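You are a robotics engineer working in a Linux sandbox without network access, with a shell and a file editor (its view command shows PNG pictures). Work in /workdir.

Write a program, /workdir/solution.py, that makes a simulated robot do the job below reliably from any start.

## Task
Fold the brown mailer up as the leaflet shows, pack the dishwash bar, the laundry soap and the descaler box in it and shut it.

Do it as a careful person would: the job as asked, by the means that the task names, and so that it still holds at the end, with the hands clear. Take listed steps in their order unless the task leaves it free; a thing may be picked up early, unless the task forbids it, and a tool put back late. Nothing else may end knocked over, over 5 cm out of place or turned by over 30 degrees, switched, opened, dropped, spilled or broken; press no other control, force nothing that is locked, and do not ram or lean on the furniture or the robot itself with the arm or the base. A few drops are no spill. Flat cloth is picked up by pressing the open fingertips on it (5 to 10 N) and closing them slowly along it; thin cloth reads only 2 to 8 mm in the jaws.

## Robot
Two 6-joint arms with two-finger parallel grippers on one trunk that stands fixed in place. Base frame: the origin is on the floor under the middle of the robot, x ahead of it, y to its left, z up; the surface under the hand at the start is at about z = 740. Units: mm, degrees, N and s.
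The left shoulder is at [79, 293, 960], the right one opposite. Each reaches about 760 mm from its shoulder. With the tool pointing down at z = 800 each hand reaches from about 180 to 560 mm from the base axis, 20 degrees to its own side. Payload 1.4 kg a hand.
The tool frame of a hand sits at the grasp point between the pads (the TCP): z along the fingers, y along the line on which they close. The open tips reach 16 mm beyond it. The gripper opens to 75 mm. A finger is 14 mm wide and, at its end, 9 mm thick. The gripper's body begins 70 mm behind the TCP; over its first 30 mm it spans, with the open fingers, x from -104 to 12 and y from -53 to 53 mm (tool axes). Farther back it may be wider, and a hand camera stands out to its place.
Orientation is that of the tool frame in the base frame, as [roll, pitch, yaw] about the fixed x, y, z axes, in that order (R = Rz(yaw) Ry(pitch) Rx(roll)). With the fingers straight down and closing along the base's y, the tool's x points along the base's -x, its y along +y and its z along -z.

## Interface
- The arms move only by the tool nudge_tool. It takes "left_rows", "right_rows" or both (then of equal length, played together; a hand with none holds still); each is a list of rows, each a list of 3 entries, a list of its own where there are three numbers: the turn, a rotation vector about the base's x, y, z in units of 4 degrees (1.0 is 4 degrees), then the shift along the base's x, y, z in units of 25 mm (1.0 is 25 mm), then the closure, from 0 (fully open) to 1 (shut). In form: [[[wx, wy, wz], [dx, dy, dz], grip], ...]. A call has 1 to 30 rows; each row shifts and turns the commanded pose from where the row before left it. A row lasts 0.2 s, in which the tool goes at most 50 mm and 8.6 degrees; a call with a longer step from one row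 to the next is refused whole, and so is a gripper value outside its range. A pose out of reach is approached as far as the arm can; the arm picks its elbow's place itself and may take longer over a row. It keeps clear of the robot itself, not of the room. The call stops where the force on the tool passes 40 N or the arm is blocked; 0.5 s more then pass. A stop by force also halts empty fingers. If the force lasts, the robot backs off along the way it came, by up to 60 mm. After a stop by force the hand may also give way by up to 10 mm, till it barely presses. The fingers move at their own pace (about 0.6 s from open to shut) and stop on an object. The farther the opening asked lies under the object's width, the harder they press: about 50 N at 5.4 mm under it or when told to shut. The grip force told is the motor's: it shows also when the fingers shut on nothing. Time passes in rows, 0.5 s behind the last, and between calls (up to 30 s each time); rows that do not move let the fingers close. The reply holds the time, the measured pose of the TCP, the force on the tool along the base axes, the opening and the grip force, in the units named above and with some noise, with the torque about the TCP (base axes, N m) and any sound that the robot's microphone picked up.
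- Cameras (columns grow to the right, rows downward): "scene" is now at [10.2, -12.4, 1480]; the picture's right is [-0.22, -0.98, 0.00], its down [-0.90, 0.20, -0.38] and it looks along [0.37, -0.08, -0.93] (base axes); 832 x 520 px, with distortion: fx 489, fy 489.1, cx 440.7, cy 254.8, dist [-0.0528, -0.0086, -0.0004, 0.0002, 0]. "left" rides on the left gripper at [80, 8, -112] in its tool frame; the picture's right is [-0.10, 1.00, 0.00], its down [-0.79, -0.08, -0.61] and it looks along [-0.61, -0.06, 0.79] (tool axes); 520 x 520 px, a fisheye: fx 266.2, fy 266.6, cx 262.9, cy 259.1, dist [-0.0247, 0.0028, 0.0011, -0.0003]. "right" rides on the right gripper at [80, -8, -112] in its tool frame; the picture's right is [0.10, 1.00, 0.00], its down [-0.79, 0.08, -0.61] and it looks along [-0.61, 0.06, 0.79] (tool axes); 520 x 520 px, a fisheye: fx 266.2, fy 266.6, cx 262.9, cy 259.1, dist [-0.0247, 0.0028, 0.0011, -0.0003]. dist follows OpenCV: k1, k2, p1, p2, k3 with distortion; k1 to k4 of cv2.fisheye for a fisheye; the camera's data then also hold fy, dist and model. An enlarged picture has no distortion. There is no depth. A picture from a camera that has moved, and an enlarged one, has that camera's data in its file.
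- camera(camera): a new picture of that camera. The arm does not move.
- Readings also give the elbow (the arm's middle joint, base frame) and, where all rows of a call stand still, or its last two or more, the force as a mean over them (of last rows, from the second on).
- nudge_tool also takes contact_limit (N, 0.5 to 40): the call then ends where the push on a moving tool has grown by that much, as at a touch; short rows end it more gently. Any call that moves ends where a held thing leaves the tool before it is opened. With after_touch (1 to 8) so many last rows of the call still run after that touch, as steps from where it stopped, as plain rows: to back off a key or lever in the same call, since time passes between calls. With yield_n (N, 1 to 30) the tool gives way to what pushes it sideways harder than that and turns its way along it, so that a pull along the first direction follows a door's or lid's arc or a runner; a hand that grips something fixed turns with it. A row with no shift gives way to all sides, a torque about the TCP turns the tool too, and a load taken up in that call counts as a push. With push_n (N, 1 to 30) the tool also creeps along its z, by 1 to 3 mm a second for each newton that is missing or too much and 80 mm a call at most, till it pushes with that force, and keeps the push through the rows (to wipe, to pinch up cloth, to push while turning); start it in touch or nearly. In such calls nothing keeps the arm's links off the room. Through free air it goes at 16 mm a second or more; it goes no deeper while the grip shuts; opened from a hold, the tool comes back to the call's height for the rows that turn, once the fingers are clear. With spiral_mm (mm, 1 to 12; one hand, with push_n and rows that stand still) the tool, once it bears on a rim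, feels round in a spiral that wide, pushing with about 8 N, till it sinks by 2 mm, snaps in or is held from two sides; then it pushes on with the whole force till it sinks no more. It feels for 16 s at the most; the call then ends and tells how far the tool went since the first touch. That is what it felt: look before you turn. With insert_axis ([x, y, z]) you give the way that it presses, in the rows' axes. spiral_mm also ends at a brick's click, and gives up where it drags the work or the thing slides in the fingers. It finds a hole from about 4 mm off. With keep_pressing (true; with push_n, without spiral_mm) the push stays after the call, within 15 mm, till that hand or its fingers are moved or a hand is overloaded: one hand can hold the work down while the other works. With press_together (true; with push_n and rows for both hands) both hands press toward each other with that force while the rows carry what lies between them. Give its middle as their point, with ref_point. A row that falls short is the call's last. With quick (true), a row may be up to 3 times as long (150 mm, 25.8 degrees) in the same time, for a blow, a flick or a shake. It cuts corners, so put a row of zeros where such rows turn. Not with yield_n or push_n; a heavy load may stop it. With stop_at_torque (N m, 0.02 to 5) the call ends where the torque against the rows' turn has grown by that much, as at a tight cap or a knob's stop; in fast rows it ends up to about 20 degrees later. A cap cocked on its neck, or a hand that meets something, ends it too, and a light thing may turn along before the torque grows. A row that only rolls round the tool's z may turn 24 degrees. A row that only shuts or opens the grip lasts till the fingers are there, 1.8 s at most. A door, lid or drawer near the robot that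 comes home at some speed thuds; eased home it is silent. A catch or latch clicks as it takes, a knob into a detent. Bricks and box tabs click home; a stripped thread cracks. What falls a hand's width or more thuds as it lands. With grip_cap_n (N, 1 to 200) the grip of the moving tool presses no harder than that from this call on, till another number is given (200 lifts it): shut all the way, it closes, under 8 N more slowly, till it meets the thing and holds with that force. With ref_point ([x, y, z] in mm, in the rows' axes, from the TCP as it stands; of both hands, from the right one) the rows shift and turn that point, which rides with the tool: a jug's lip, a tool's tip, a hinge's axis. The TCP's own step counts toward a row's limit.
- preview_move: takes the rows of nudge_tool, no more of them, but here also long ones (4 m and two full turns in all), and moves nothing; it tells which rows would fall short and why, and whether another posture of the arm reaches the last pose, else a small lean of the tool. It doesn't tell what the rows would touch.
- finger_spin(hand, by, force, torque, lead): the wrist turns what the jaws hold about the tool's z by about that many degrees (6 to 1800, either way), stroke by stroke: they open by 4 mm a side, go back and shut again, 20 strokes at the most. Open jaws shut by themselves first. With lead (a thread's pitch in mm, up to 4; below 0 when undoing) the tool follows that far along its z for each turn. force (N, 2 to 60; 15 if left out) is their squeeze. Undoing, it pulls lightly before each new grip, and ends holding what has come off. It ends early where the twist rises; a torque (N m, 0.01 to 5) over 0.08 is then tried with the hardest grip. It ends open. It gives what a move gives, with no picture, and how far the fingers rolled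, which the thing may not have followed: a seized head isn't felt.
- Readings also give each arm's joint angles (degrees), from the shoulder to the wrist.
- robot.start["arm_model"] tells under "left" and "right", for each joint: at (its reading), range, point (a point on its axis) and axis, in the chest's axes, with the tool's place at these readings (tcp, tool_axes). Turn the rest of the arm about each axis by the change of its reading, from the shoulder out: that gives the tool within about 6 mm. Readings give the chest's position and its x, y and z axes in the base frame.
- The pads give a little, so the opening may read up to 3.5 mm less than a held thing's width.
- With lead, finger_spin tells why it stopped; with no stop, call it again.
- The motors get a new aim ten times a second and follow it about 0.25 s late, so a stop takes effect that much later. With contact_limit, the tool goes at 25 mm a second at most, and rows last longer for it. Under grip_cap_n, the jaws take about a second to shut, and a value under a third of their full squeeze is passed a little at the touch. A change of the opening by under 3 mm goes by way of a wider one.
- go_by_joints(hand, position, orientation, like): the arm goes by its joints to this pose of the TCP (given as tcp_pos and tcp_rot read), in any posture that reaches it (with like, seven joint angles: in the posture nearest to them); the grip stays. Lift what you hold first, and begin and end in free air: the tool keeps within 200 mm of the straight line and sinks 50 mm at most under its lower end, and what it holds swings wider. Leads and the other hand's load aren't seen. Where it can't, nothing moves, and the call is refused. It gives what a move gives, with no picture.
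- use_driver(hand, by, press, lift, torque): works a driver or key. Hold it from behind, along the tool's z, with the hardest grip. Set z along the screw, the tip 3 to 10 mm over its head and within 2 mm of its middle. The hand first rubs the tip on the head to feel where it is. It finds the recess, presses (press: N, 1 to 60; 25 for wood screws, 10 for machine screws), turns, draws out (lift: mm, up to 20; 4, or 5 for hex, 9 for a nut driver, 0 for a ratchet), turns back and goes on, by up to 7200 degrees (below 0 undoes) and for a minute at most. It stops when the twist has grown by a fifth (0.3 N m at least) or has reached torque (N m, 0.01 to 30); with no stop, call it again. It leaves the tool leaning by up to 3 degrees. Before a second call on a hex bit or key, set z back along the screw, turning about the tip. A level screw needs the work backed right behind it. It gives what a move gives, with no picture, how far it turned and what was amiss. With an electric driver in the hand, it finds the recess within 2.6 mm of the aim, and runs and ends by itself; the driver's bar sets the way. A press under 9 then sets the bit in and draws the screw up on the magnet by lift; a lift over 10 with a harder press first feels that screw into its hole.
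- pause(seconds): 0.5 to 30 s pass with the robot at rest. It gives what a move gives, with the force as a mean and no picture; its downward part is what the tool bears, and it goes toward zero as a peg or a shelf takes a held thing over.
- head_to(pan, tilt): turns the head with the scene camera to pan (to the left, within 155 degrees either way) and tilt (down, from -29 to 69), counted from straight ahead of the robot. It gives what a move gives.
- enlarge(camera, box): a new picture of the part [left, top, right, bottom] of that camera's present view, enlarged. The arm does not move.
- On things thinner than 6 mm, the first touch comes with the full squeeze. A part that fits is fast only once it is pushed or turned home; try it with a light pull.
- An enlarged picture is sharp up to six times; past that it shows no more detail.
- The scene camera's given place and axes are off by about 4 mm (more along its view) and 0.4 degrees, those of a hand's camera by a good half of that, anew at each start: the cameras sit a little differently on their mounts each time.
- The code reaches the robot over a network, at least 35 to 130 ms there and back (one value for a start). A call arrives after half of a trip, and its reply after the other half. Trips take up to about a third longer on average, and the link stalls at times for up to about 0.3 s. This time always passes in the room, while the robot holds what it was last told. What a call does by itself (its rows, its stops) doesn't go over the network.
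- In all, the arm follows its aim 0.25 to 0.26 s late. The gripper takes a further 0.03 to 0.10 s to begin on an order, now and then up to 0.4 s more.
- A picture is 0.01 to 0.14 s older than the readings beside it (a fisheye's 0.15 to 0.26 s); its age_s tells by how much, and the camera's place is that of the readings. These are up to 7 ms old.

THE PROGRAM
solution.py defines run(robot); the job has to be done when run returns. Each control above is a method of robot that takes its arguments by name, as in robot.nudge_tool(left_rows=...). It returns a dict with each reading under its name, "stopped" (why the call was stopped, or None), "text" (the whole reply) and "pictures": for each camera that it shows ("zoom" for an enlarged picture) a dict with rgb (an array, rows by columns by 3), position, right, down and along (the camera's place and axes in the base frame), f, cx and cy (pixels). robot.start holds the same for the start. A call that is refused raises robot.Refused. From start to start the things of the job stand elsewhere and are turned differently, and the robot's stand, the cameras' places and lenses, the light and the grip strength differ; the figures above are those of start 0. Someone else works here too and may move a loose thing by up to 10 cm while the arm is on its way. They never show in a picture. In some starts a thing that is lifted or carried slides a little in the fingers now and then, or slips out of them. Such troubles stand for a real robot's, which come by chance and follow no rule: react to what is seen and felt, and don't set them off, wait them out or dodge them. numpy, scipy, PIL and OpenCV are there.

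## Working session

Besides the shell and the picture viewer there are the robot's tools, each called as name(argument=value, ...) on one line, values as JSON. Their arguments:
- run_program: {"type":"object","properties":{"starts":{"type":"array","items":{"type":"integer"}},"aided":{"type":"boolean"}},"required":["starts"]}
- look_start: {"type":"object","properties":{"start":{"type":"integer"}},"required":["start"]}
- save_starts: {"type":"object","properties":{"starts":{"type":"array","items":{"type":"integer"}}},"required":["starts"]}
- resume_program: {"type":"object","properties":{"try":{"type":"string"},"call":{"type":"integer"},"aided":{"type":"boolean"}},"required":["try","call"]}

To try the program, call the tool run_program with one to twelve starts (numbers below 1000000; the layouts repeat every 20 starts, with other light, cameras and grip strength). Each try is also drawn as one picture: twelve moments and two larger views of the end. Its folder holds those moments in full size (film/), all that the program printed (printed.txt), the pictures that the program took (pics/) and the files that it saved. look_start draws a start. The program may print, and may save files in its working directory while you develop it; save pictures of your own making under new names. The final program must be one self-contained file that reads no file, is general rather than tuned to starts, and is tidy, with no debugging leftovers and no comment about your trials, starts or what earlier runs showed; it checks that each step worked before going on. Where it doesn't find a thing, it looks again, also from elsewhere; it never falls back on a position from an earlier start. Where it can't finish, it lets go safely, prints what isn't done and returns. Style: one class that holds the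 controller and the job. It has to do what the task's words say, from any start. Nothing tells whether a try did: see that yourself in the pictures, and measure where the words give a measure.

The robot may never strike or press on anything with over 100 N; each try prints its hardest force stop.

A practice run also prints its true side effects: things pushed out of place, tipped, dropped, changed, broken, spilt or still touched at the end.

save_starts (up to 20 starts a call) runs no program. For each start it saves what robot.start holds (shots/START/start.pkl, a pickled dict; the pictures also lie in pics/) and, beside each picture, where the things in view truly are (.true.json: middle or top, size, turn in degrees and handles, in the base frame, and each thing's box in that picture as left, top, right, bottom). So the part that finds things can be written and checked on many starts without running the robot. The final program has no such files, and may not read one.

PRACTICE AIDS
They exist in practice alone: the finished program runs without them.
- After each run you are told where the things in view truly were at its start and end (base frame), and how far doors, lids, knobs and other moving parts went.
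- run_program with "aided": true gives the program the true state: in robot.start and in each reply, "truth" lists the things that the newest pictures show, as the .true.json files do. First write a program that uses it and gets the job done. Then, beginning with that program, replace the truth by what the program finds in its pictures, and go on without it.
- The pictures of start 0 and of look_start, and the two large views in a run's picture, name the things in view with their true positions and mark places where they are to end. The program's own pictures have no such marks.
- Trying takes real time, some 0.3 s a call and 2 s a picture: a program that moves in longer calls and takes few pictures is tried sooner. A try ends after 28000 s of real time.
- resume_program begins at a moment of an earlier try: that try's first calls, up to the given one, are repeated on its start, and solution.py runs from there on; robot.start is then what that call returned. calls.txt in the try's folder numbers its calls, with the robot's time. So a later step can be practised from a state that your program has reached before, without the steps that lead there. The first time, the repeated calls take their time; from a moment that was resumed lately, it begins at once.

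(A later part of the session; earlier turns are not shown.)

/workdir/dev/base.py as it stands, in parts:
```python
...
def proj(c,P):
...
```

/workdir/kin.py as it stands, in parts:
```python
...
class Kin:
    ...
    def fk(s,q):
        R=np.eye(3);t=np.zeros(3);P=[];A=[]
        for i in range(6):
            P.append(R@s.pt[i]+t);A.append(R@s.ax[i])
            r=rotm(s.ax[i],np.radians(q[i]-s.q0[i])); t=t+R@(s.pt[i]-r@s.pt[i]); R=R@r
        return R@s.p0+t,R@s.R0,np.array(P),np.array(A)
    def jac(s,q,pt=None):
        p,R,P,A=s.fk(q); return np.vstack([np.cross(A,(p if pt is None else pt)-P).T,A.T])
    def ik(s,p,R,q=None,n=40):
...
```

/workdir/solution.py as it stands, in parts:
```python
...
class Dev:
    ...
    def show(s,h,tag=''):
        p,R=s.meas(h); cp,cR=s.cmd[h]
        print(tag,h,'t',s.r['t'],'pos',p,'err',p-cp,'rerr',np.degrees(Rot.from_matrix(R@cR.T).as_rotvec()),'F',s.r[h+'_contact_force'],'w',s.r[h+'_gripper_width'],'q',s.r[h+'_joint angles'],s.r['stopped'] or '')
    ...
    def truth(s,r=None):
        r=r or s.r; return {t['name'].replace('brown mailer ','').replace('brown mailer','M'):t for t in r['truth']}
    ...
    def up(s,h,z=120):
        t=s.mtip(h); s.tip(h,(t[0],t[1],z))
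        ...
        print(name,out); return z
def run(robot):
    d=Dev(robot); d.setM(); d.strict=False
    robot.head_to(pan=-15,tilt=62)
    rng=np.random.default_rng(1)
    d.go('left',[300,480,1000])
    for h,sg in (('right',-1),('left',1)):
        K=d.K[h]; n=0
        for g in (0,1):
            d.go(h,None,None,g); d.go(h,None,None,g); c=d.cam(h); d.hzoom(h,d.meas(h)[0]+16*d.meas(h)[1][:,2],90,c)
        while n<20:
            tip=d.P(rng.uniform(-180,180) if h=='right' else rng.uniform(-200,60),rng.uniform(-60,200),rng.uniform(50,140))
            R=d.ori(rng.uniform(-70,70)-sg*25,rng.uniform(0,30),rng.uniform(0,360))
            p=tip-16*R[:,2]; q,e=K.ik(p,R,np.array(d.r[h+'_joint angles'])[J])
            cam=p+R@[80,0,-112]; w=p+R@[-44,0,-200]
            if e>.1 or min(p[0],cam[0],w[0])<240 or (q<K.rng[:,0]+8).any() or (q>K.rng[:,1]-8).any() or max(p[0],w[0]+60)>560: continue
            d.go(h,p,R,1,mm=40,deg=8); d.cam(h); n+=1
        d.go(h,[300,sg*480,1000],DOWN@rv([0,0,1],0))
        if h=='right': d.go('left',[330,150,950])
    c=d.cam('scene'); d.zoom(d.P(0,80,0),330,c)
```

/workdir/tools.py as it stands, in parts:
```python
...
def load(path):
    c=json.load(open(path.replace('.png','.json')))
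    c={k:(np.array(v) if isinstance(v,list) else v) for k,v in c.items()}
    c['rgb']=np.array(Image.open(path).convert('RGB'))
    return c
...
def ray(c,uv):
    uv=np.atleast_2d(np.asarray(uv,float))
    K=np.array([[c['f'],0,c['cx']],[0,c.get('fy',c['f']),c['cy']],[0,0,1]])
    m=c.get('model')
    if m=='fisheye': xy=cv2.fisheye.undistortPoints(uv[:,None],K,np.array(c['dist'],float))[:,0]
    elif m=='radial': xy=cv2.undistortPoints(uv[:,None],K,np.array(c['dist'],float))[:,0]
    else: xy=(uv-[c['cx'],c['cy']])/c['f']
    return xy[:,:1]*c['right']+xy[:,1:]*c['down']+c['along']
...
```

```bash
cd /workdir && cat > cal2.py <<'E'
import pickle,numpy as np
from kin import *
from scipy.optimize import least_squares
D=pickle.load(open('tmp/cal.pkl','rb'))
for s in (12,14,2,13):
  AM=pickle.load(open(f'shots/{s}/start.pkl','rb'))['arm_model']
  for h in ('right','left'):
    K=Kin(h,AM); O=[o for o in D[s,h] if o['i']['n']>100]; A=[];B=[];Q=[];G=[]
    for o in O:
        q,_=K.ik(o['p'],o['R'],o['q'][J]); tip=o['p']+16*o['R'][:,2]; Jm=K.jac(q,tip); _,_,P,Ax=K.fk(q)
        com=o['p']+o['R']@[-30,0,-110]; g=np.cross(com-P,[0,0,-1]); g=(g*Ax).sum(1)
        e=np.r_[o['tip']-tip,Rot.from_matrix(o['dR']).as_rotvec()]
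        w=np.r_[1,1,1,250,250,250]
        cam=np.vstack([o['R'],np.zeros((3,3))]); camr=np.vstack([np.cross(o['R'].T,o['R']@[-80,0,128]).T,o['R']])*np.pi/180
        Y=np.r_[np.cross([0,0,1],tip-o['t0']),0,0,1]*np.pi/180
        A.append(np.c_[Jm*np.pi/180,cam,camr,Y]*w[:,None]); B.append(e*w); Q.append((q,Jm,e,cam,camr,Y)); G.append(g)
    A=np.vstack(A);B=np.concatenate(B); lam=np.diag([0]*6+[.2]*3+[3]*3+[3])
    x=np.linalg.lstsq(np.vstack([A,lam]),np.r_[B,np.zeros(13)],rcond=None)[0]; r=(B-A@x).reshape(-1,6)
    print(s,h,len(O),'dq',x[:6],'cam',x[6:12],'yaw',x[12:],'rms',r.std(0))
    if s==12:
        for (q,Jm,e,cam,camr,Y),g in zip(Q,G): print('   ',q.round(),np.degrees(np.linalg.solve(Jm,e-cam@x[6:9]-camr@x[9:12]-Y*x[12])),g.round())
E
python3 cal2.py
```

```text
12 right 22 dq [ 0.84  0.25  0.59 -1.4   1.69 -1.02] cam [-2.53  0.88  1.54 -0.11 -0.26 -0.01] yaw [0.05] rms [1.53 1.43 1.1  1.25 1.39 1.99]
    [42. 14. 83. 83. 90. 42.] [ 1.   -0.12  0.98 -1.43  1.8  -0.77] [  0. 302. 240. -10.  10.  -0.]
    [42. 14. 83. 83. 90. 42.] [ 0.87 -0.26  1.2  -1.57  1.73 -0.89] [  0. 302. 240. -10.  10.  -0.]
    [ 3. 33. 98. 51. 67. 51.] [ 0.86 -0.15  0.68 -1.22  1.51 -1.49] [  0. 355. 213. -12.  32.  -3.]
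    [ 49.  31.  89.  36.  79. -17.] [ 0.88  0.31  0.93 -1.53  1.82 -1.13] [  0. 418. 284.  41.   6.  -0.]
    [ 16.  45.  73.  79. 102.  66.] [ 0.65 -0.67  2.07 -2.66  1.41 -1.53] [  0. 389. 204. -42.   1.   5.]
    [ 15.  40.  78.  43. 103.  31.] [ 0.92  0.22  0.26 -0.48  1.71 -0.7 ] [  0. 445. 276.  31.  -6.   0.]
    [ 22.  19. 116.  38.  86.  73.] [ 0.49  0.74 -0.37 -0.8   2.08 -1.91] [  0. 313. 226.  11.  18.  -2.]
    [ 17.  31.  87.  49. 101.  20.] [ 0.94  0.01  0.63 -1.16  1.44 -0.9 ] [  0. 395. 259.  15.  -6.   1.]
    [  6.  29. 106.  53.  89.  47.] [ 1.03  0.32  0.05 -1.58  1.64 -1.29] [  0. 317. 190. -27.  11.   1.]
    [ 23.  17. 121.  28.  76.  17.] [ 0.57  0.42  0.44 -1.42  1.71 -0.64] [  0. 304. 228.  19.  17.  -4.]
    [43. 65. 40. 71. 81. 51.] [ 0.76 -0.03  1.51 -1.83  2.04 -1.07] [  0. 492. 252.  -0.  19.  -2.]
    [26. 47. 77. 54. 96.  9.] [ 0.87  0.74 -0.33 -0.54  1.32 -0.21] [  0. 418. 226. -11.  -4.   1.]
    [ 17.  33.  97.  53.  88. -50.] [ 1.16  0.1   1.   -2.13  1.74  0.15] [  0. 352. 210. -16.  -9.  -1.]
    [ 40.  40.  93.  22. 106.  19.] [ 0.7   0.58  0.08 -0.7   1.81 -1.68] [  0. 432. 262.  43. -10.   1.]
    [ 28.  39.  89.  52.  90. -47.] [ 1.09  0.03  0.95 -1.84  1.77 -0.27] [  0. 387. 223.  -8. -11.   0.]
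    [  5.  34.  88.  72.  71. -31.] [ 1.02 -0.09  1.23 -2.31  1.53 -1.03] [  0. 343. 196. -44.  12.  -6.]
    [38. 67. 34. 75. 66. 36.] [ 0.81 -1.21  3.6  -3.11  2.03 -1.33] [  0. 491. 247.  -5.  30.  -5.]
    [14. 29. 97. 32. 98. 24.] [ 0.9   0.37  0.23 -0.83  1.37 -0.83] [  0. 397. 271.  37.  -2.  -1.]
    [ 37.   5. 144.   9.  95. -47.] [ 0.59  0.87  0.24 -1.63  1.81 -0.88] [  0. 239. 217.  40. -14.   5.]
    [ 13.  40.  88.  49. 104.  49.] [ 0.86 -0.36  1.36 -1.94  1.45 -2.08] [  0. 398. 229.  -2.  -3.   2.]
    [ 1. 31. 90. 61. 79. 45.] [ 0.83  0.03  0.99 -1.99  1.79 -0.81] [  0. 361. 225. -16.  20.  -1.]
    [ 28.  32.  95.  51.  71. -52.] [ 0.98 -0.03  1.1  -1.85  2.05 -0.29] [  0. 367. 227.  -4.   8.  -3.]
12 left 22 dq [-0.19 -0.65  2.64 -3.73 -1.96 -1.14] cam [-0.24  0.29 -8.08 -0.32 -0.43 -0.  ] yaw [1.09] rms [2.33 1.33 1.16 1.19 0.87 1.85]
    [26. 17. 92. 71. 90. 26.] [-0.47 -1.04  2.68 -3.62 -2.16 -1.39] [  0. 315. 238. -14.   6.   0.]
    [26. 17. 92. 71. 90. 26.] [-0.39 -1.12  2.84 -3.76 -2.04 -1.33] [  0. 315. 237. -14.   6.   0.]
    [ 21.  20. 119.  33.  62. -60.] [ 0.31 -0.77  2.12 -3.61 -1.39 -0.16] [  0. 309. 217.  11.  16.  -2.]
    [ 46.  31.  92.  55.  89. -50.] [ 0.01 -1.32  3.82 -4.82 -1.93 -0.91] [  0. 368. 234.  -5. -10.   0.]
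    [ 35.  53.  60.  77. 100.   7.] [-0.14 -1.73  4.76 -5.33 -1.96 -1.32] [  0. 425. 213. -36.  -8.   3.]
    [22. 48. 70. 55. 77.  7.] [-0.12 -0.58  2.59 -3.44 -1.53 -1.28] [  0. 443. 247.   2.  14.  -3.]
    [ 30.  48.  66.  66.  86. -12.] [-0.11 -0.96  3.69 -4.35 -1.83 -0.89] [  0. 431. 236. -13.   1.  -1.]
    [26. 49. 66. 58. 86.  9.] [-0.   -0.97  3.35 -4.08 -1.86 -1.35] [  0. 447. 248.   1.   6.  -1.]
    [32. 58. 49. 64. 98. 68.] [-0.53 -3.09  7.64 -6.92 -2.14 -2.02] [  0. 492. 267.  15.   5.  -1.]
    [ 34.  35.  78.  54.  76. -42.] [ 0.16 -1.16  3.51 -4.2  -1.39 -0.53] [  0. 420. 267.  18.   4.  -0.]
    [ 16.  23. 100.  45.  67.  17.] [-0.1  -0.18  1.46 -3.1  -1.9  -1.57] [  0. 353. 250.  12.  25.  -6.]
    [ 39.  50.  64.  67.  98. -41.] [-0.22 -2.06  5.21 -5.23 -2.03 -0.67] [  0. 439. 237. -12. -17.   1.]
    [32. 54. 54. 46. 93.  8.] [ 0.09 -1.42  4.08 -4.   -2.07 -1.54] [  0. 510. 296.  44.  -1.  -0.]
    [23. 36. 95. 34. 83. -0.] [-0.26 -0.01  1.36 -3.12 -1.97 -1.22] [  0. 399. 245.  21.   7.  -2.]
    [ 40.  44.  77.  35. 100.  64.] [-0.37 -0.9   3.2  -4.26 -2.54 -1.99] [  0. 472. 289.  48.   3.  -4.]
    [22. 40. 85. 59. 80. -6.] [-0.18 -0.7   2.69 -4.13 -1.8  -0.68] [  0. 380. 209. -25.   8.  -2.]
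    [19. 33. 91. 33. 77. 49.] [-0.64 -0.33  2.43 -3.89 -2.58 -1.64] [  0. 420. 278.  41.  21.  -6.]
    [20. 36. 92. 44. 82. 23.] [-0.53 -0.55  2.18 -3.78 -2.14 -0.97] [  0. 391. 234.   4.  13.  -2.]
    [28. 52. 63. 44. 82. 13.] [-0.28 -1.19  3.72 -4.19 -2.03 -0.99] [  0. 488. 280.  33.  10.  -3.]
    [ 38.  33. 101.  47.  88. -54.] [-0.07 -0.4   2.56 -4.06 -1.64 -0.07] [  0. 352. 207. -11.  -9.  -1.]
    [44. 32. 93. 42. 95. 18.] [-0.25 -0.49  2.6  -3.83 -1.95 -1.47] [  0. 391. 253.  17.  -1.   0.]
    [ 33.  59.  51.  44. 100.  -0.] [ 0.   -2.18  5.56 -5.22 -2.01 -0.84] [  0. 521. 296.  45.  -8.   2.]
14 right 22 dq [-0.55  1.73 -1.5   1.53  0.08  1.88] cam [-1.53 -0.37 -5.2  -0.03  0.27  0.  ] yaw [0.55] rms [1.5  2.36 1.6  1.04 1.14 0.43]
14 left 22 dq [ 0.57  0.58  0.69 -1.6   2.01 -0.69] cam [-2.95  0.22 -1.78  0.09 -0.38 -0.  ] yaw [0.44] rms [0.89 1.01 1.09 1.17 0.56 0.91]
2 right 22 dq [-1.71  0.75  0.47 -0.07 -0.97  5.13] cam [-1.39  1.16 -3.84 -0.14 -0.1  -0.01] yaw [1.35] rms [1.82 2.3  0.96 1.52 1.98 2.31]
2 left 22 dq [ 1.61  0.32  0.36 -2.56  2.74 -0.45] cam [ 3.76  0.93 -6.44 -0.18 -0.37 -0.01] yaw [1.25] rms [1.13 1.41 1.2  0.95 0.9  1.9 ]
13 right 22 dq [-0.13  1.45 -0.43  0.83  1.52  0.76] cam [-4.52  3.92 -3.59  0.44 -0.29 -0.04] yaw [0.74] rms [1.35 2.62 1.32 1.16 1.49 1.38]
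13 left 20 dq [-1.84  2.92 -2.84  5.75 -0.1   2.52] cam [-2.77  0.71 -2.62 -0.08 -0.03 -0.01] yaw [-1.57] rms [3.19 2.28 2.85 1.49 1.17 2.04]
```

```bash
cd /workdir && python3 - <<'E'
from tools import *
import glob
ims=[]
for s in (12,14):
    F=sorted(glob.glob(f'runs/016_start{s}/pics/*_zoom.png'))[:4]
    for f in F:
        c=load(f); im=(255*(c['rgb']/255)**.6).astype(np.uint8); ims.append(cv2.resize(im,(350,350),interpolation=cv2.INTER_AREA)); print(c['rgb'].shape,c['f'],c['cx'],c['cy'])
Image.fromarray(np.vstack([np.hstack(ims[:4]),np.hstack(ims[4:])])).save('tmp/a.png')
E
```

```text
(520, 520, 3) 682.3 265.8 343.0
(520, 520, 3) 682.3 265.8 343.0
(520, 520, 3) 681.4 262.7 346.0
(520, 520, 3) 681.4 265.8 346.0
(520, 520, 3) 682.3 253.1 343.0
(520, 520, 3) 682.3 253.1 343.0
(520, 520, 3) 681.0 259.4 345.8
(520, 520, 3) 681.0 259.4 345.8
```

View /workdir/tmp/a.png

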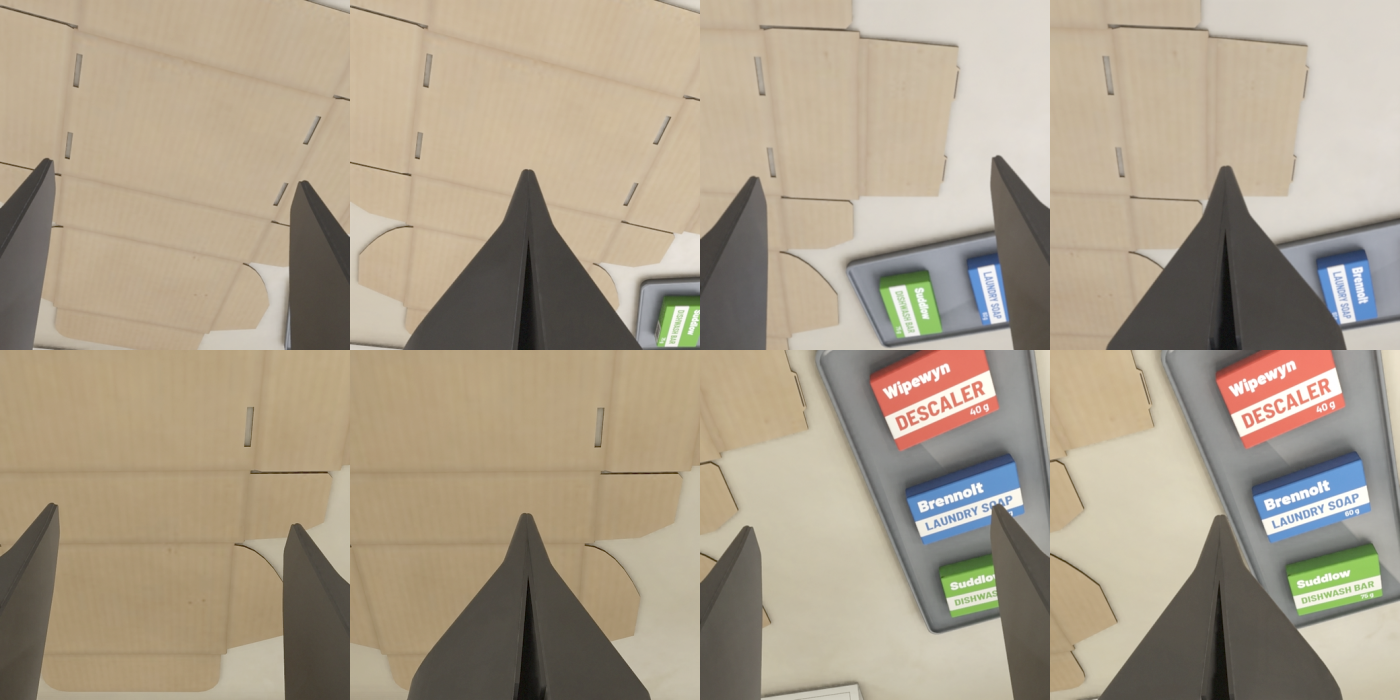

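```bash
cd /workdir && cat > tipcal.py <<'E'
from vis import *
import glob,pickle
np.set_printoptions(precision=1,suppress=True,linewidth=200)
def apex(c,p,R,y,box=12):
    """picture position of the end of a fingertip"""
    P=p+R@[4,y,16]; u=proj(c,P); d=proj(c,P+R@[0,0,1])-u; k=np.linalg.norm(proj(c,P+R@[0,1,0])-u); d/=np.linalg.norm(d); n=np.array([-d[1],d[0]])
    s=np.arange(-box,box,.1); A,B=np.meshgrid(s,s,indexing='ij'); q=u+k*(A[...,None]*d+B[...,None]*n)
    g=map_coordinates(c['rgb'].astype(np.float32).max(2),[q[...,1],q[...,0]],order=1)
    dark=np.percentile(g[:15],8); br=np.median(g[-40:]); m=(g<(dark+br)/2).astype(np.uint8)
    nl,lab=cv2.connectedComponents(m); b=np.bincount(lab[0],minlength=nl); b[0]=0; m=lab==b.argmax()
    rows=np.where(m.sum(1)>=6)[0]; 
    if len(rows)==0: return u,0
    a=rows.max(); sel=m[max(a-10,0):a+1]; return u+k*(s[a]*d+s[np.where(sel)[1]].mean()*n),br/dark
def tri(c,p,R,us,w=76.):
    """tip middle in the tool frame from the two open tips"""
    D=ray(c,us)@R; o=R.T@(c['position']-p)
    A=np.c_[D[1],-D[0]]; t=np.linalg.lstsq(A,np.array([0,w,0]),rcond=None)[0]
    return o+(D[1]*t[0]+D[0]*t[1])/2, o
if __name__=='__main__':
  for h in ('right','left'):
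    for s in range(20):
        S=pickle.load(open(f'shots/{s}/start.pkl','rb')); c=load(f'shots/{s}/pics/000_{h}.png'); p=np.array(S[h+'_tcp_pos']); R=Rot.from_euler('xyz',S[h+'_tcp_rot'],degrees=True).as_matrix()
        a=[apex(c,p,R,y) for y in (-38,38)]; us=np.array([x[0] for x in a]); D=ray(c,us); D/=np.linalg.norm(D,axis=1)[:,None]
        m=D.sum(0); m/=np.linalg.norm(m); m=m@R; o=R.T@(c['position']-p); r=38/np.tan(np.arccos(D[0]@D[1])/2)
        print(h,s,'cam',o,'tip',o+m*r,'rel',m*r,round(r,1),np.round([x[1] for x in a],1),S[h+'_gripper_width'])
E
python3 tipcal.py
```

```text
right 0 cam [  77.8   -7.9 -112.1] tip [ 3.1 -0.1 13.5] rel [-74.7   7.8 125.6] 146.3 [4.  3.4] 75.1
right 1 cam [  80.6   -8.5 -112.3] tip [ 9.5 -1.4 12.2] rel [-71.2   7.1 124.5] 143.6 [5.1 6.4] 74.9
right 2 cam [  79.9   -6.5 -112.2] tip [ 8.8 -0.6 12.5] rel [-71.1   5.9 124.7] 143.7 [4.6 3.9] 75.0
right 3 cam [  79.5   -9.3 -112. ] tip [ 4.8 -4.1 16. ] rel [-74.7   5.2 128. ] 148.3 [5.6 5.4] 75.2
right 4 cam [  78.4   -7.2 -112. ] tip [ 0.2  0.2 15.1] rel [-78.2   7.5 127.1] 149.4 [4.2 3.6] 74.9
right 5 cam [  79.    -9.2 -112.3] tip [ 4.3 -2.4 10.3] rel [-74.7   6.7 122.7] 143.8 [4.8 4.4] 75.1
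right 6 cam [  80.    -9.1 -112.2] tip [10.7 -1.1  7.1] rel [-69.3   8.  119.3] 138.2 [6.3 5.8] 74.9
right 7 cam [  80.8   -7.7 -112.1] tip [ 7.7  1.7 14.9] rel [-73.1   9.4 127. ] 146.8 [4.4 4.3] 75.0
right 8 cam [  77.9   -7.5 -112.6] tip [ 6.  -2.5 11.1] rel [-72.    5.  123.6] 143.1 [4.2 4.8] 75.5
right 9 cam [  77.8   -7.5 -112.3] tip [ 7.2 -1.1 12.8] rel [-70.6   6.4 125.1] 143.8 [5.5 5.7] 74.9
right 10 cam [  77.9   -7.1 -112.2] tip [ 3.4 -0.5 14. ] rel [-74.5   6.6 126.2] 146.7 [4.6 4. ] 75.0
right 11 cam [  79.5   -6.3 -112.3] tip [8.1 0.8 9.4] rel [-71.4   7.1 121.7] 141.2 [5.2 6.1] 75.0
right 12 cam [  79.5   -6.8 -111.7] tip [10.  -1.1  8.4] rel [-69.5   5.8 120.2] 138.9 [5.4 5.7] 74.5
right 13 cam [  78.    -8.6 -112.2] tip [ 9.8 -3.4 11.7] rel [-68.2   5.2 123.9] 141.5 [6.7 5.7] 75.0
right 14 cam [  79.7   -9.2 -112.1] tip [ 8.4 -1.4 15.2] rel [-71.4   7.8 127.4] 146.2 [3.6 3.4] 75.2
right 15 cam [  80.   -9. -112.] tip [ 6.2 -0.4 16.2] rel [-73.8   8.5 128.2] 148.2 [6.  5.8] 74.8
right 16 cam [  78.7   -9.1 -112.4] tip [ 5.8 -3.5 12.6] rel [-72.9   5.6 125. ] 144.8 [5.7 5.9] 74.9
right 17 cam [  79.    -8.9 -112.3] tip [ 5.7 -1.7 13.1] rel [-73.3   7.2 125.4] 145.4 [4.8 4.8] 75.0
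right 18 cam [  78.    -7.8 -112.3] tip [ 2.4 -0.7 15.7] rel [-75.6   7.2 128. ] 148.8 [4.5 4.2] 75.0
right 19 cam [  79.8   -6.6 -112.1] tip [ 8.4  1.3 14.6] rel [-71.4   7.9 126.8] 145.7 [5.4 4.7] 74.6
left 0 cam [  79.     7.7 -112.8] tip [ 8.9  0.7 22.2] rel [-70.1  -7.  135. ] 152.3 [3.6 3.3] 74.5
left 1 cam [  79.9    7.6 -112.7] tip [16.2  5.3  5. ] rel [-63.7  -2.3 117.8] 133.9 [7.8 7.8] 74.9
left 2 cam [  79.5    8.5 -112.8] tip [16.7  5.1  3.3] rel [-62.8  -3.4 116. ] 132.0 [4.8 4.4] 74.9
left 3 cam [  79.5    7.3 -113. ] tip [18.1  4.5  4.2] rel [-61.4  -2.7 117.1] 132.3 [6.5 2.1] 74.7
left 4 cam [  78.9    8.4 -112.2] tip [ 3.9  1.  12.9] rel [-75.   -7.4 125.1] 146.1 [2.6 1.7] 75.1
left 5 cam [  79.2    7.8 -112.8] tip [-10.5   5.5  35.8] rel [-89.7  -2.3 148.6] 173.5 [4.2 1.9] 74.8
left 6 cam [  79.9    7.5 -112.7] tip [ 6.4 -0.3 12.9] rel [-73.5  -7.8 125.6] 145.8 [5.8 4.1] 74.9
left 7 cam [  80.     7.9 -112.9] tip [ 7.1  2.2 16.5] rel [-73.   -5.6 129.4] 148.7 [5.5 3.2] 74.8
left 8 cam [  78.9    8.1 -113.2] tip [ 5.8 -0.2 13.9] rel [-73.1  -8.3 127.1] 146.9 [5.1 3.7] 75.3
left 9 cam [  79.2    7.8 -112.8] tip [-8.9  6.1 37.4] rel [-88.1  -1.7 150.3] 174.2 [3.7 5.4] 74.9
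left 10 cam [  79.2    8.1 -113.1] tip [17.8  4.   6.5] rel [-61.4  -4.  119.6] 134.5 [5.1 5. ] 75.2
left 11 cam [  79.6    8.5 -112.8] tip [ 6.6 -0.1 11.9] rel [-73.   -8.6 124.7] 144.8 [4.4 4.1] 75.0
left 12 cam [  79.3    7.9 -112.7] tip [-6.4  5.5 38.6] rel [-85.6  -2.3 151.2] 173.8 [4.3 4.7] 74.6
left 13 cam [  79.     7.5 -113.1] tip [11.7  1.9 18. ] rel [-67.3  -5.5 131.1] 147.5 [4.3 5. ] 75.0
left 14 cam [  79.8    7.4 -112.6] tip [10.4 -0.5 11.4] rel [-69.4  -7.8 124.1] 142.4 [2.5 3.6] 75.1
left 15 cam [  79.7    7.1 -112.8] tip [ 7.9 -0.6 11.3] rel [-71.8  -7.8 124.1] 143.6 [6.3 6. ] 75.1
left 16 cam [  79.2    7.4 -112.9] tip [ 7.  -2.3 13.5] rel [-72.2  -9.6 126.4] 145.9 [5.7 2.9] 74.9
left 17 cam [  79.7    7.2 -112.8] tip [16.5  4.9  6. ] rel [-63.2  -2.4 118.8] 134.6 [6.8 4.2] 74.8
left 18 cam [  78.9    7.5 -113.2] tip [ 9.2 -0.  11.4] rel [-69.7  -7.5 124.6] 143.0 [5.1 3.9] 74.8
left 19 cam [  80.     8.1 -112.4] tip [-3.8  7.9 36.6] rel [-83.8  -0.3 149. ] 171.0 [6.4 7.4] 74.9
```

```bash
cd /workdir && head -20 runs/015_start12/calls.txt | cut -c1-150; ls runs/015_start12; python3 - <<'E'
from tools import *
import glob
ims=[]
for s in (12,14,2,13):
    f=sorted(glob.glob(f'runs/016_start{s}/pics/*_scene.png'))[-1]; c=load(f); im=c['rgb'].copy()
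    for x in range(100,801,100):
        u=proj(c,np.array([[x,y,740] for y in range(-500,501,50)])); cv2.polylines(im,[u.astype(np.int32)],False,(0,255,255),1); cv2.putText(im,str(x),tuple(u[3].astype(int).tolist()),0,.4,(255,0,0))
    for y in range(-400,401,200):
        u=proj(c,np.array([[x,y,740] for x in range(100,801,50)])); cv2.polylines(im,[u.astype(np.int32)],False,(0,255,255),1); cv2.putText(im,str(y),tuple(u[0].astype(int).tolist()),0,.4,(255,0,0))
    ims.append(im[:,100:800])
Image.fromarray(np.vstack([np.hstack(ims[:2]),np.hstack(ims[2:])])).save('tmp/a.png')
E
```

```text
1 2.1 s head_to
2 5.1 s nudge_tool
3 10.5 s nudge_tool
4 13.0 s nudge_tool
5 13.8 s nudge_tool
6 13.8 s camera
7 16.6 s nudge_tool
8 18.2 s nudge_tool
9 19.0 s nudge_tool
10 20.6 s nudge_tool
11 22.3 s nudge_tool
12 23.7 s nudge_tool
13 25.1 s nudge_tool
14 26.5 s nudge_tool
15 28.3 s nudge_tool
16 29.9 s nudge_tool
17 31.3 s nudge_tool
18 34.0 s nudge_tool
19 35.2 s nudge_tool
20 36.2 s nudge_tool
calls.txt
film
film.png
log.pkl
pics
printed.txt
solution.py
```

View /workdir/tmp/a.png

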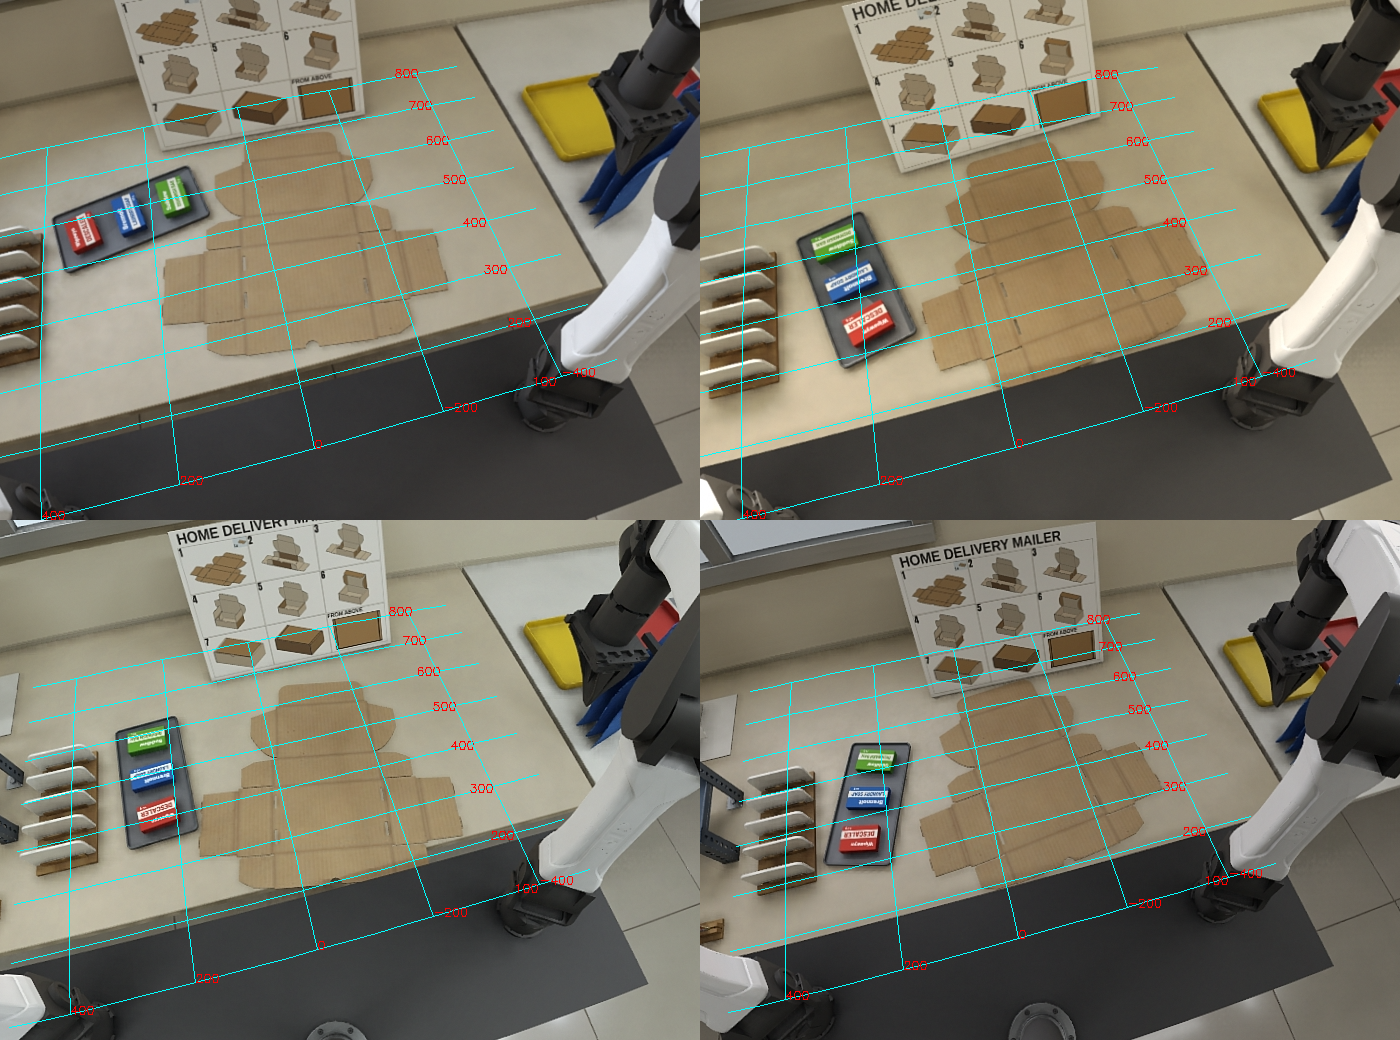

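```bash
mkdir -p /workdir/src && cd /workdir && cat > src/a_geom.py <<'E'
"""Folds a roll-end mailer, packs three products in it and shuts it.

Lengths are in mm and angles in degrees. The mailer's frame has its origin on the table under
the middle of the floor panel, x to the right, y toward the lid and z up.
"""
import cv2
import numpy as np
from scipy.ndimage import map_coordinates
from scipy.spatial.transform import Rotation

HANDS = ("left", "right")
SIDE = {"left": -1, "right": 1}
OTHER = {"left": "right", "right": "left"}
TABLE_Z = 740.0
TIP = np.array([0.0, 0.0, 16.0])             # end of the fingers in the tool frame
TIP_CORNER = np.array([6.5, 0.0, 14.0])      # the corner of it that the hand's camera sees
JOINTS = [0, 1, 3, 4, 5, 6]                  # the entries of a joint reading that move
STIFFNESS = np.array([340, 400, 400, 14, 14, 13.0])   # of the joints, N m / rad
UP = np.array([0.0, 0.0, 1.0])


def turn(axis, degrees):
    """Rotation matrix about an axis."""
    x, y, z = np.asarray(axis, float) / np.linalg.norm(axis)
    k = np.array([[0, -z, y], [z, 0, -x], [-y, x, 0]])
    a = np.radians(degrees)
    return np.eye(3) + np.sin(a) * k + (1 - np.cos(a)) * k @ k


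def turn_vector(matrix):
    """Rotation vector of a matrix, in degrees."""
    return Rotation.from_matrix(matrix).as_rotvec(degrees=True)


def turn_by(vector):
    return Rotation.from_rotvec(vector, degrees=True).as_matrix()


def heading(degrees):
    a = np.radians(degrees)
    return np.array([np.cos(a), np.sin(a), 0.0])


def attitude(spin=0.0, lean=0.0, toward=90.0):
    """Tool axes: fingers down, the camera toward -y turned by spin, the tips leading by lean."""
    return (turn(heading(toward - 90), lean) @ turn(UP, spin + 90) @ np.diag([-1.0, 1, -1]))


def blank_panels():
    """The die cut: name -> (parent, point on the crease, outward direction, outline)."""
    corner = [(70 + 22 * np.cos(a), 292.5 + 22 * np.sin(a)) for a in np.linspace(0, np.pi / 2, 5)]
    panels = {
        "floor": (None, None, None, [(-108.2, -66.5), (108.2, -66.5), (108.2, 66.5), (-108.2, 66.5)]),
        "front": ("floor", (0, -66.5), (0, -1),
                  [(-105, -66.5), (-105, -128.8), (-11, -128.8), (-7.8, -121), (0, -117.8),
                   (7.8, -121), (11, -128.8), (105, -128.8), (105, -66.5)]),
        "back": ("floor", (0, 66.5), (0, 1), [(-105, 66.5), (105, 66.5), (105, 129.5), (-105, 129.5)]),
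        "lid": ("back", (0, 129.5), (0, 1), [(-97, 129.5), (97, 129.5), (97, 258.5), (-97, 258.5)]),
        "tuck": ("lid", (0, 258.5), (0, 1),
                 [(92, 258.5)] + corner + [(-x, y) for x, y in corner[::-1]] + [(-92, 258.5)]),
    }
    ear = [(105, 69.5), (163, 69.5), (167, 73), (167, 110.5), (142, 123.5), (105, 127)]
    wing = [(97, 250), (150, 232), (150, 185), (141, 169), (132, 156), (123, 145), (115, 138),
            (107, 133.5), (97, 131)]
    inner = [(177.8, 63.5), (238.5, 60.5), (238.5, 48), (241.5, 47), (241.5, 22), (238.5, 21)]
    for hand, s in SIDE.items():
        for name, parent, crease, outline in (
                ("back ear", "back", 105, ear),
                ("front ear", "front", 105, [(x, -y) for x, y in ear]),
                ("wing", "lid", 97, wing),
                ("outer", "floor", 108.2, [(108.2, -67.5), (171.3, -67.5), (171.3, 67.5), (108.2, 67.5)]),
                ("top", f"{hand} outer", 171.3, [(171.3, -63.5), (177.8, -63.5), (177.8, 63.5), (171.3, 63.5)]),
                ("inner", f"{hand} top", 177.8, inner + [(x, -y) for x, y in inner[::-1]])):
            panels[f"{hand} {name}"] = (parent, (s * crease, 0), (s, 0), [(s * x, y) for x, y in outline])
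    return panels


def rim_of(outline, step=5.0):
    """An outline as a fine polygon, with sample points on it and their anticlockwise tangents."""
    a = np.c_[np.array(outline, float), np.zeros(len(outline))]
    b = np.roll(a, -1, 0)
    sense = np.sign(np.cross(a, b)[:, 2].sum())
    polygon, points, tangents = [], [], []
    for p, q in zip(a, b):
        length = np.linalg.norm(q - p)
        n = max(1, round(length / step))
        polygon += [p + (q - p) * k / n for k in range(n)]
        if length > 7:
            points += [p + (q - p) * (k + 0.5) / n for k in range(n)]
            tangents += [sense * (q - p) / length] * n
    return np.array(polygon), np.array(points).reshape(-1, 3), np.array(tangents).reshape(-1, 3)


PANELS = blank_panels()
RIMS = {name: rim_of(panel[3]) for name, panel in PANELS.items()}


def panel_frames(angles):
    """For each panel, the turn and shift from the flat die cut into the mailer's frame."""
    frames = {"floor": (np.eye(3), 1.5 * UP)}
    for name, (parent, crease, out, _) in list(PANELS.items())[1:]:
        fold = turn([out[1], -out[0], 0], angles.get(name, 0.0))
        crease = np.array([*crease, 0.0])
        axes, origin = frames[parent]
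        frames[name] = (axes @ fold, origin + axes @ (crease - fold @ crease))
    return frames


def hangs_on(name, ancestor):
    return name is not None and (name == ancestor or hangs_on(PANELS[name][0], ancestor))


def project(view, points):
    """Pixels of points that are given in the base frame."""
    x, y, z = np.moveaxis((np.asarray(points) - view["position"]) @ view["axes"], -1, 0)
    k = view.get("dist")
    if view.get("model") == "fisheye":
        r = np.hypot(x, y) + 1e-9
        a = np.arctan2(r, z)
        scale = a * (1 + k[0] * a**2 + k[1] * a**4 + k[2] * a**6 + k[3] * a**8) / r
        x, y = x * scale, y * scale
    else:
        x, y = x / z, y / z
        if k is not None:
            r2 = np.minimum(x * x + y * y, 2.0)
            scale = 1 + k[0] * r2 + k[1] * r2**2 + k[4] * r2**3
            x, y = (x * scale + 2 * k[2] * x * y + k[3] * (r2 + 2 * x * x),
                    y * scale + k[2] * (r2 + 2 * y * y) + 2 * k[3] * x * y)
    return np.stack([view["cx"] + view["f"] * x, view["cy"] + view.get("fy", view["f"]) * y], -1)


def rays(view, pixels):
    """Unit directions in the base frame through these pixels."""
    pixels = np.asarray(pixels, float).reshape(-1, 1, 2)
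    matrix = np.array([[view["f"], 0, view["cx"]], [0, view.get("fy", view["f"]), view["cy"]], [0, 0, 1]])
    undistort = cv2.fisheye.undistortPoints if view.get("model") == "fisheye" else cv2.undistortPoints
    xy = undistort(pixels, matrix, np.array(view.get("dist", np.zeros(5)), float))[:, 0]
    d = np.c_[xy, np.ones(len(xy))] @ view["axes"].T
    return d / np.linalg.norm(d, axis=1)[:, None]


def sample(image, pixels):
    return map_coordinates(image, [pixels[..., 1], pixels[..., 0]], order=1, mode="nearest")


def as_view(picture):
    """A picture with its camera's axes as a matrix, its brightness and its brownness."""
    view = {k: v for k, v in picture.items() if v is not None}
    view["position"] = np.array(picture["position"], float)
    view["axes"] = Rotation.from_matrix(
        np.array([picture["right"], picture["down"], picture["along"]], float).T).as_matrix()
    smooth = cv2.GaussianBlur(np.asarray(picture["rgb"], np.float32), (0, 0), 0.7) + 4
    view["light"] = smooth.mean(2)
    view["brown"] = np.log(smooth[..., 0] / smooth[..., 2])
    view["red"] = np.log(smooth[..., 0] / smooth[..., 1])
    return view


def silhouette(view, pose, angles):
    """Points on the mailer's outline as this view would show it.

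    Gives their places in the base frame, their outward normals in the picture and their panels.
    """
    mask = np.zeros(view["light"].shape, np.uint8)
    points, tangents, normals, names = [], [], [], []
    for name, (axes, origin) in panel_frames(angles).items():
        axes, origin = pose[0] @ axes, pose[0] @ origin + pose[1]
        polygon, rim, along = RIMS[name]
        pixels = np.clip(project(view, polygon @ axes.T + origin), -3000, 3000)
        cv2.fillPoly(mask, [np.round(pixels * 8).astype(np.int32)], 1, shift=3)
        points.append(rim @ axes.T + origin)
        tangents.append(along @ axes.T)
        normals.append(np.tile(axes[:, 2], (len(rim), 1)))
        names += [name] * len(rim)
    points, tangents, normals = map(np.vstack, (points, tangents, normals))
    pixels = project(view, points)
    along = project(view, points + tangents) - pixels
    out = np.c_[along[:, 1], -along[:, 0]] / (np.linalg.norm(along, axis=1)[:, None] + 1e-9)

    def sense(direction):
        return np.sign(((project(view, points + direction) - pixels) * out).sum(1))[:, None]

    out = out * sense(np.cross(tangents, normals))
    points = points + 1.5 * normals * sense(normals)
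    pixels = project(view, points)
    size = np.array(mask.shape[::-1])
    free = ((pixels > 8) & (pixels < size - 9)).all(1) & (np.linalg.norm(along, axis=1) > 0.2)
    for distance in (3, 6):
        u, v = np.clip(np.round(pixels + out * distance).astype(int), 0, size - 1).T
        free &= mask[v, u] == 0
    return points[free], out[free], np.array(names)[free]


def card_edges(view, pixels, normals, reach):
    """How far along each normal the card ends, and whether it does so within reach."""
    steps = np.arange(-reach - 4, reach + 4.1, 0.5)
    line = pixels[:, None] + normals[:, None] * steps[None, :, None]
    brown, light = sample(view["brown"], line), sample(view["light"], line)
    total = np.c_[np.zeros(len(line)), np.cumsum(brown, 1)]
    at = np.arange(8, len(steps) - 8)
    drop = (total[:, at] - total[:, at - 6] - total[:, at + 7] + total[:, at + 1]) / 6
    dim = np.minimum(light[:, at - 6], light[:, at + 6])
    bright = np.maximum(light[:, at - 6], light[:, at + 6])
    drop = np.where((dim > 0.4 * bright) & (dim > 28) & (drop < 0.8), drop, 0)
    best = (np.minimum(drop, 0.5) * (1 - 0.3 * np.abs(steps[at]) / reach)).argmax(1)
    row, column = np.arange(len(line))[:, None], at[best][:, None]
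    inside = brown[row, column - np.arange(5, 8)].mean(1, keepdims=True)
    outside = brown[row, column + np.arange(5, 8)].mean(1, keepdims=True)
    share = np.clip((brown[row, column + np.arange(-4, 5)] - outside) / np.maximum(inside - outside, 0.05), 0, 1)
    return steps[at[best]] + (share.sum(1) - 4.5) / 2, drop[row[:, 0], best] > 0.13


def fit_outline(view, pose, angles, pivot, spread, loose, reaches):
    """Fits the mailer's outline to a view.

    The unknowns are a shift and a turn about the pivot, with the prior covariance spread, and
    the creases in loose (name -> standard deviation).
    """
    prior = np.diag(np.r_[np.zeros(6), [1 / s**2 for s in loose.values()]])
    prior[:6, :6] = np.linalg.inv(spread)
    x = np.zeros(len(prior))
    fit = {"found": 0, "share": 0.0}
    for reach in reaches:
        rotation = turn_by(x[3:6])
        now = (rotation @ pose[0], rotation @ (pose[1] - pivot) + pivot + x[:3])
        bent = {**angles, **{name: angles.get(name, 0) + a for name, a in zip(loose, x[6:])}}
        points, normals, names = silhouette(view, now, bent)
        pixels = project(view, points)
        lit = np.minimum(sample(view["light"], pixels + 3 * normals), sample(view["light"], pixels - 3 * normals))
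        lit = lit > 0.45 * np.percentile(view["light"], 80)
        if lit.sum() < 12:
            return {"found": 0, "share": 0.0}
        offset, seen = card_edges(view, pixels, normals, reach)
        slope = np.stack([((project(view, points + 0.1 * e) - pixels) * normals).sum(1) * 10 for e in np.eye(3)], 1)
        columns = [slope, np.radians(np.cross(points - pivot - x[:3], slope))]
        frames = panel_frames(bent)
        for name in loose:
            _, crease, out, _ = PANELS[name]
            axes, origin = now[0] @ frames[name][0], now[0] @ frames[name][1] + now[1]
            swing = np.cross(axes @ [out[1], -out[0], 0], points - origin - axes @ [*crease, 0])
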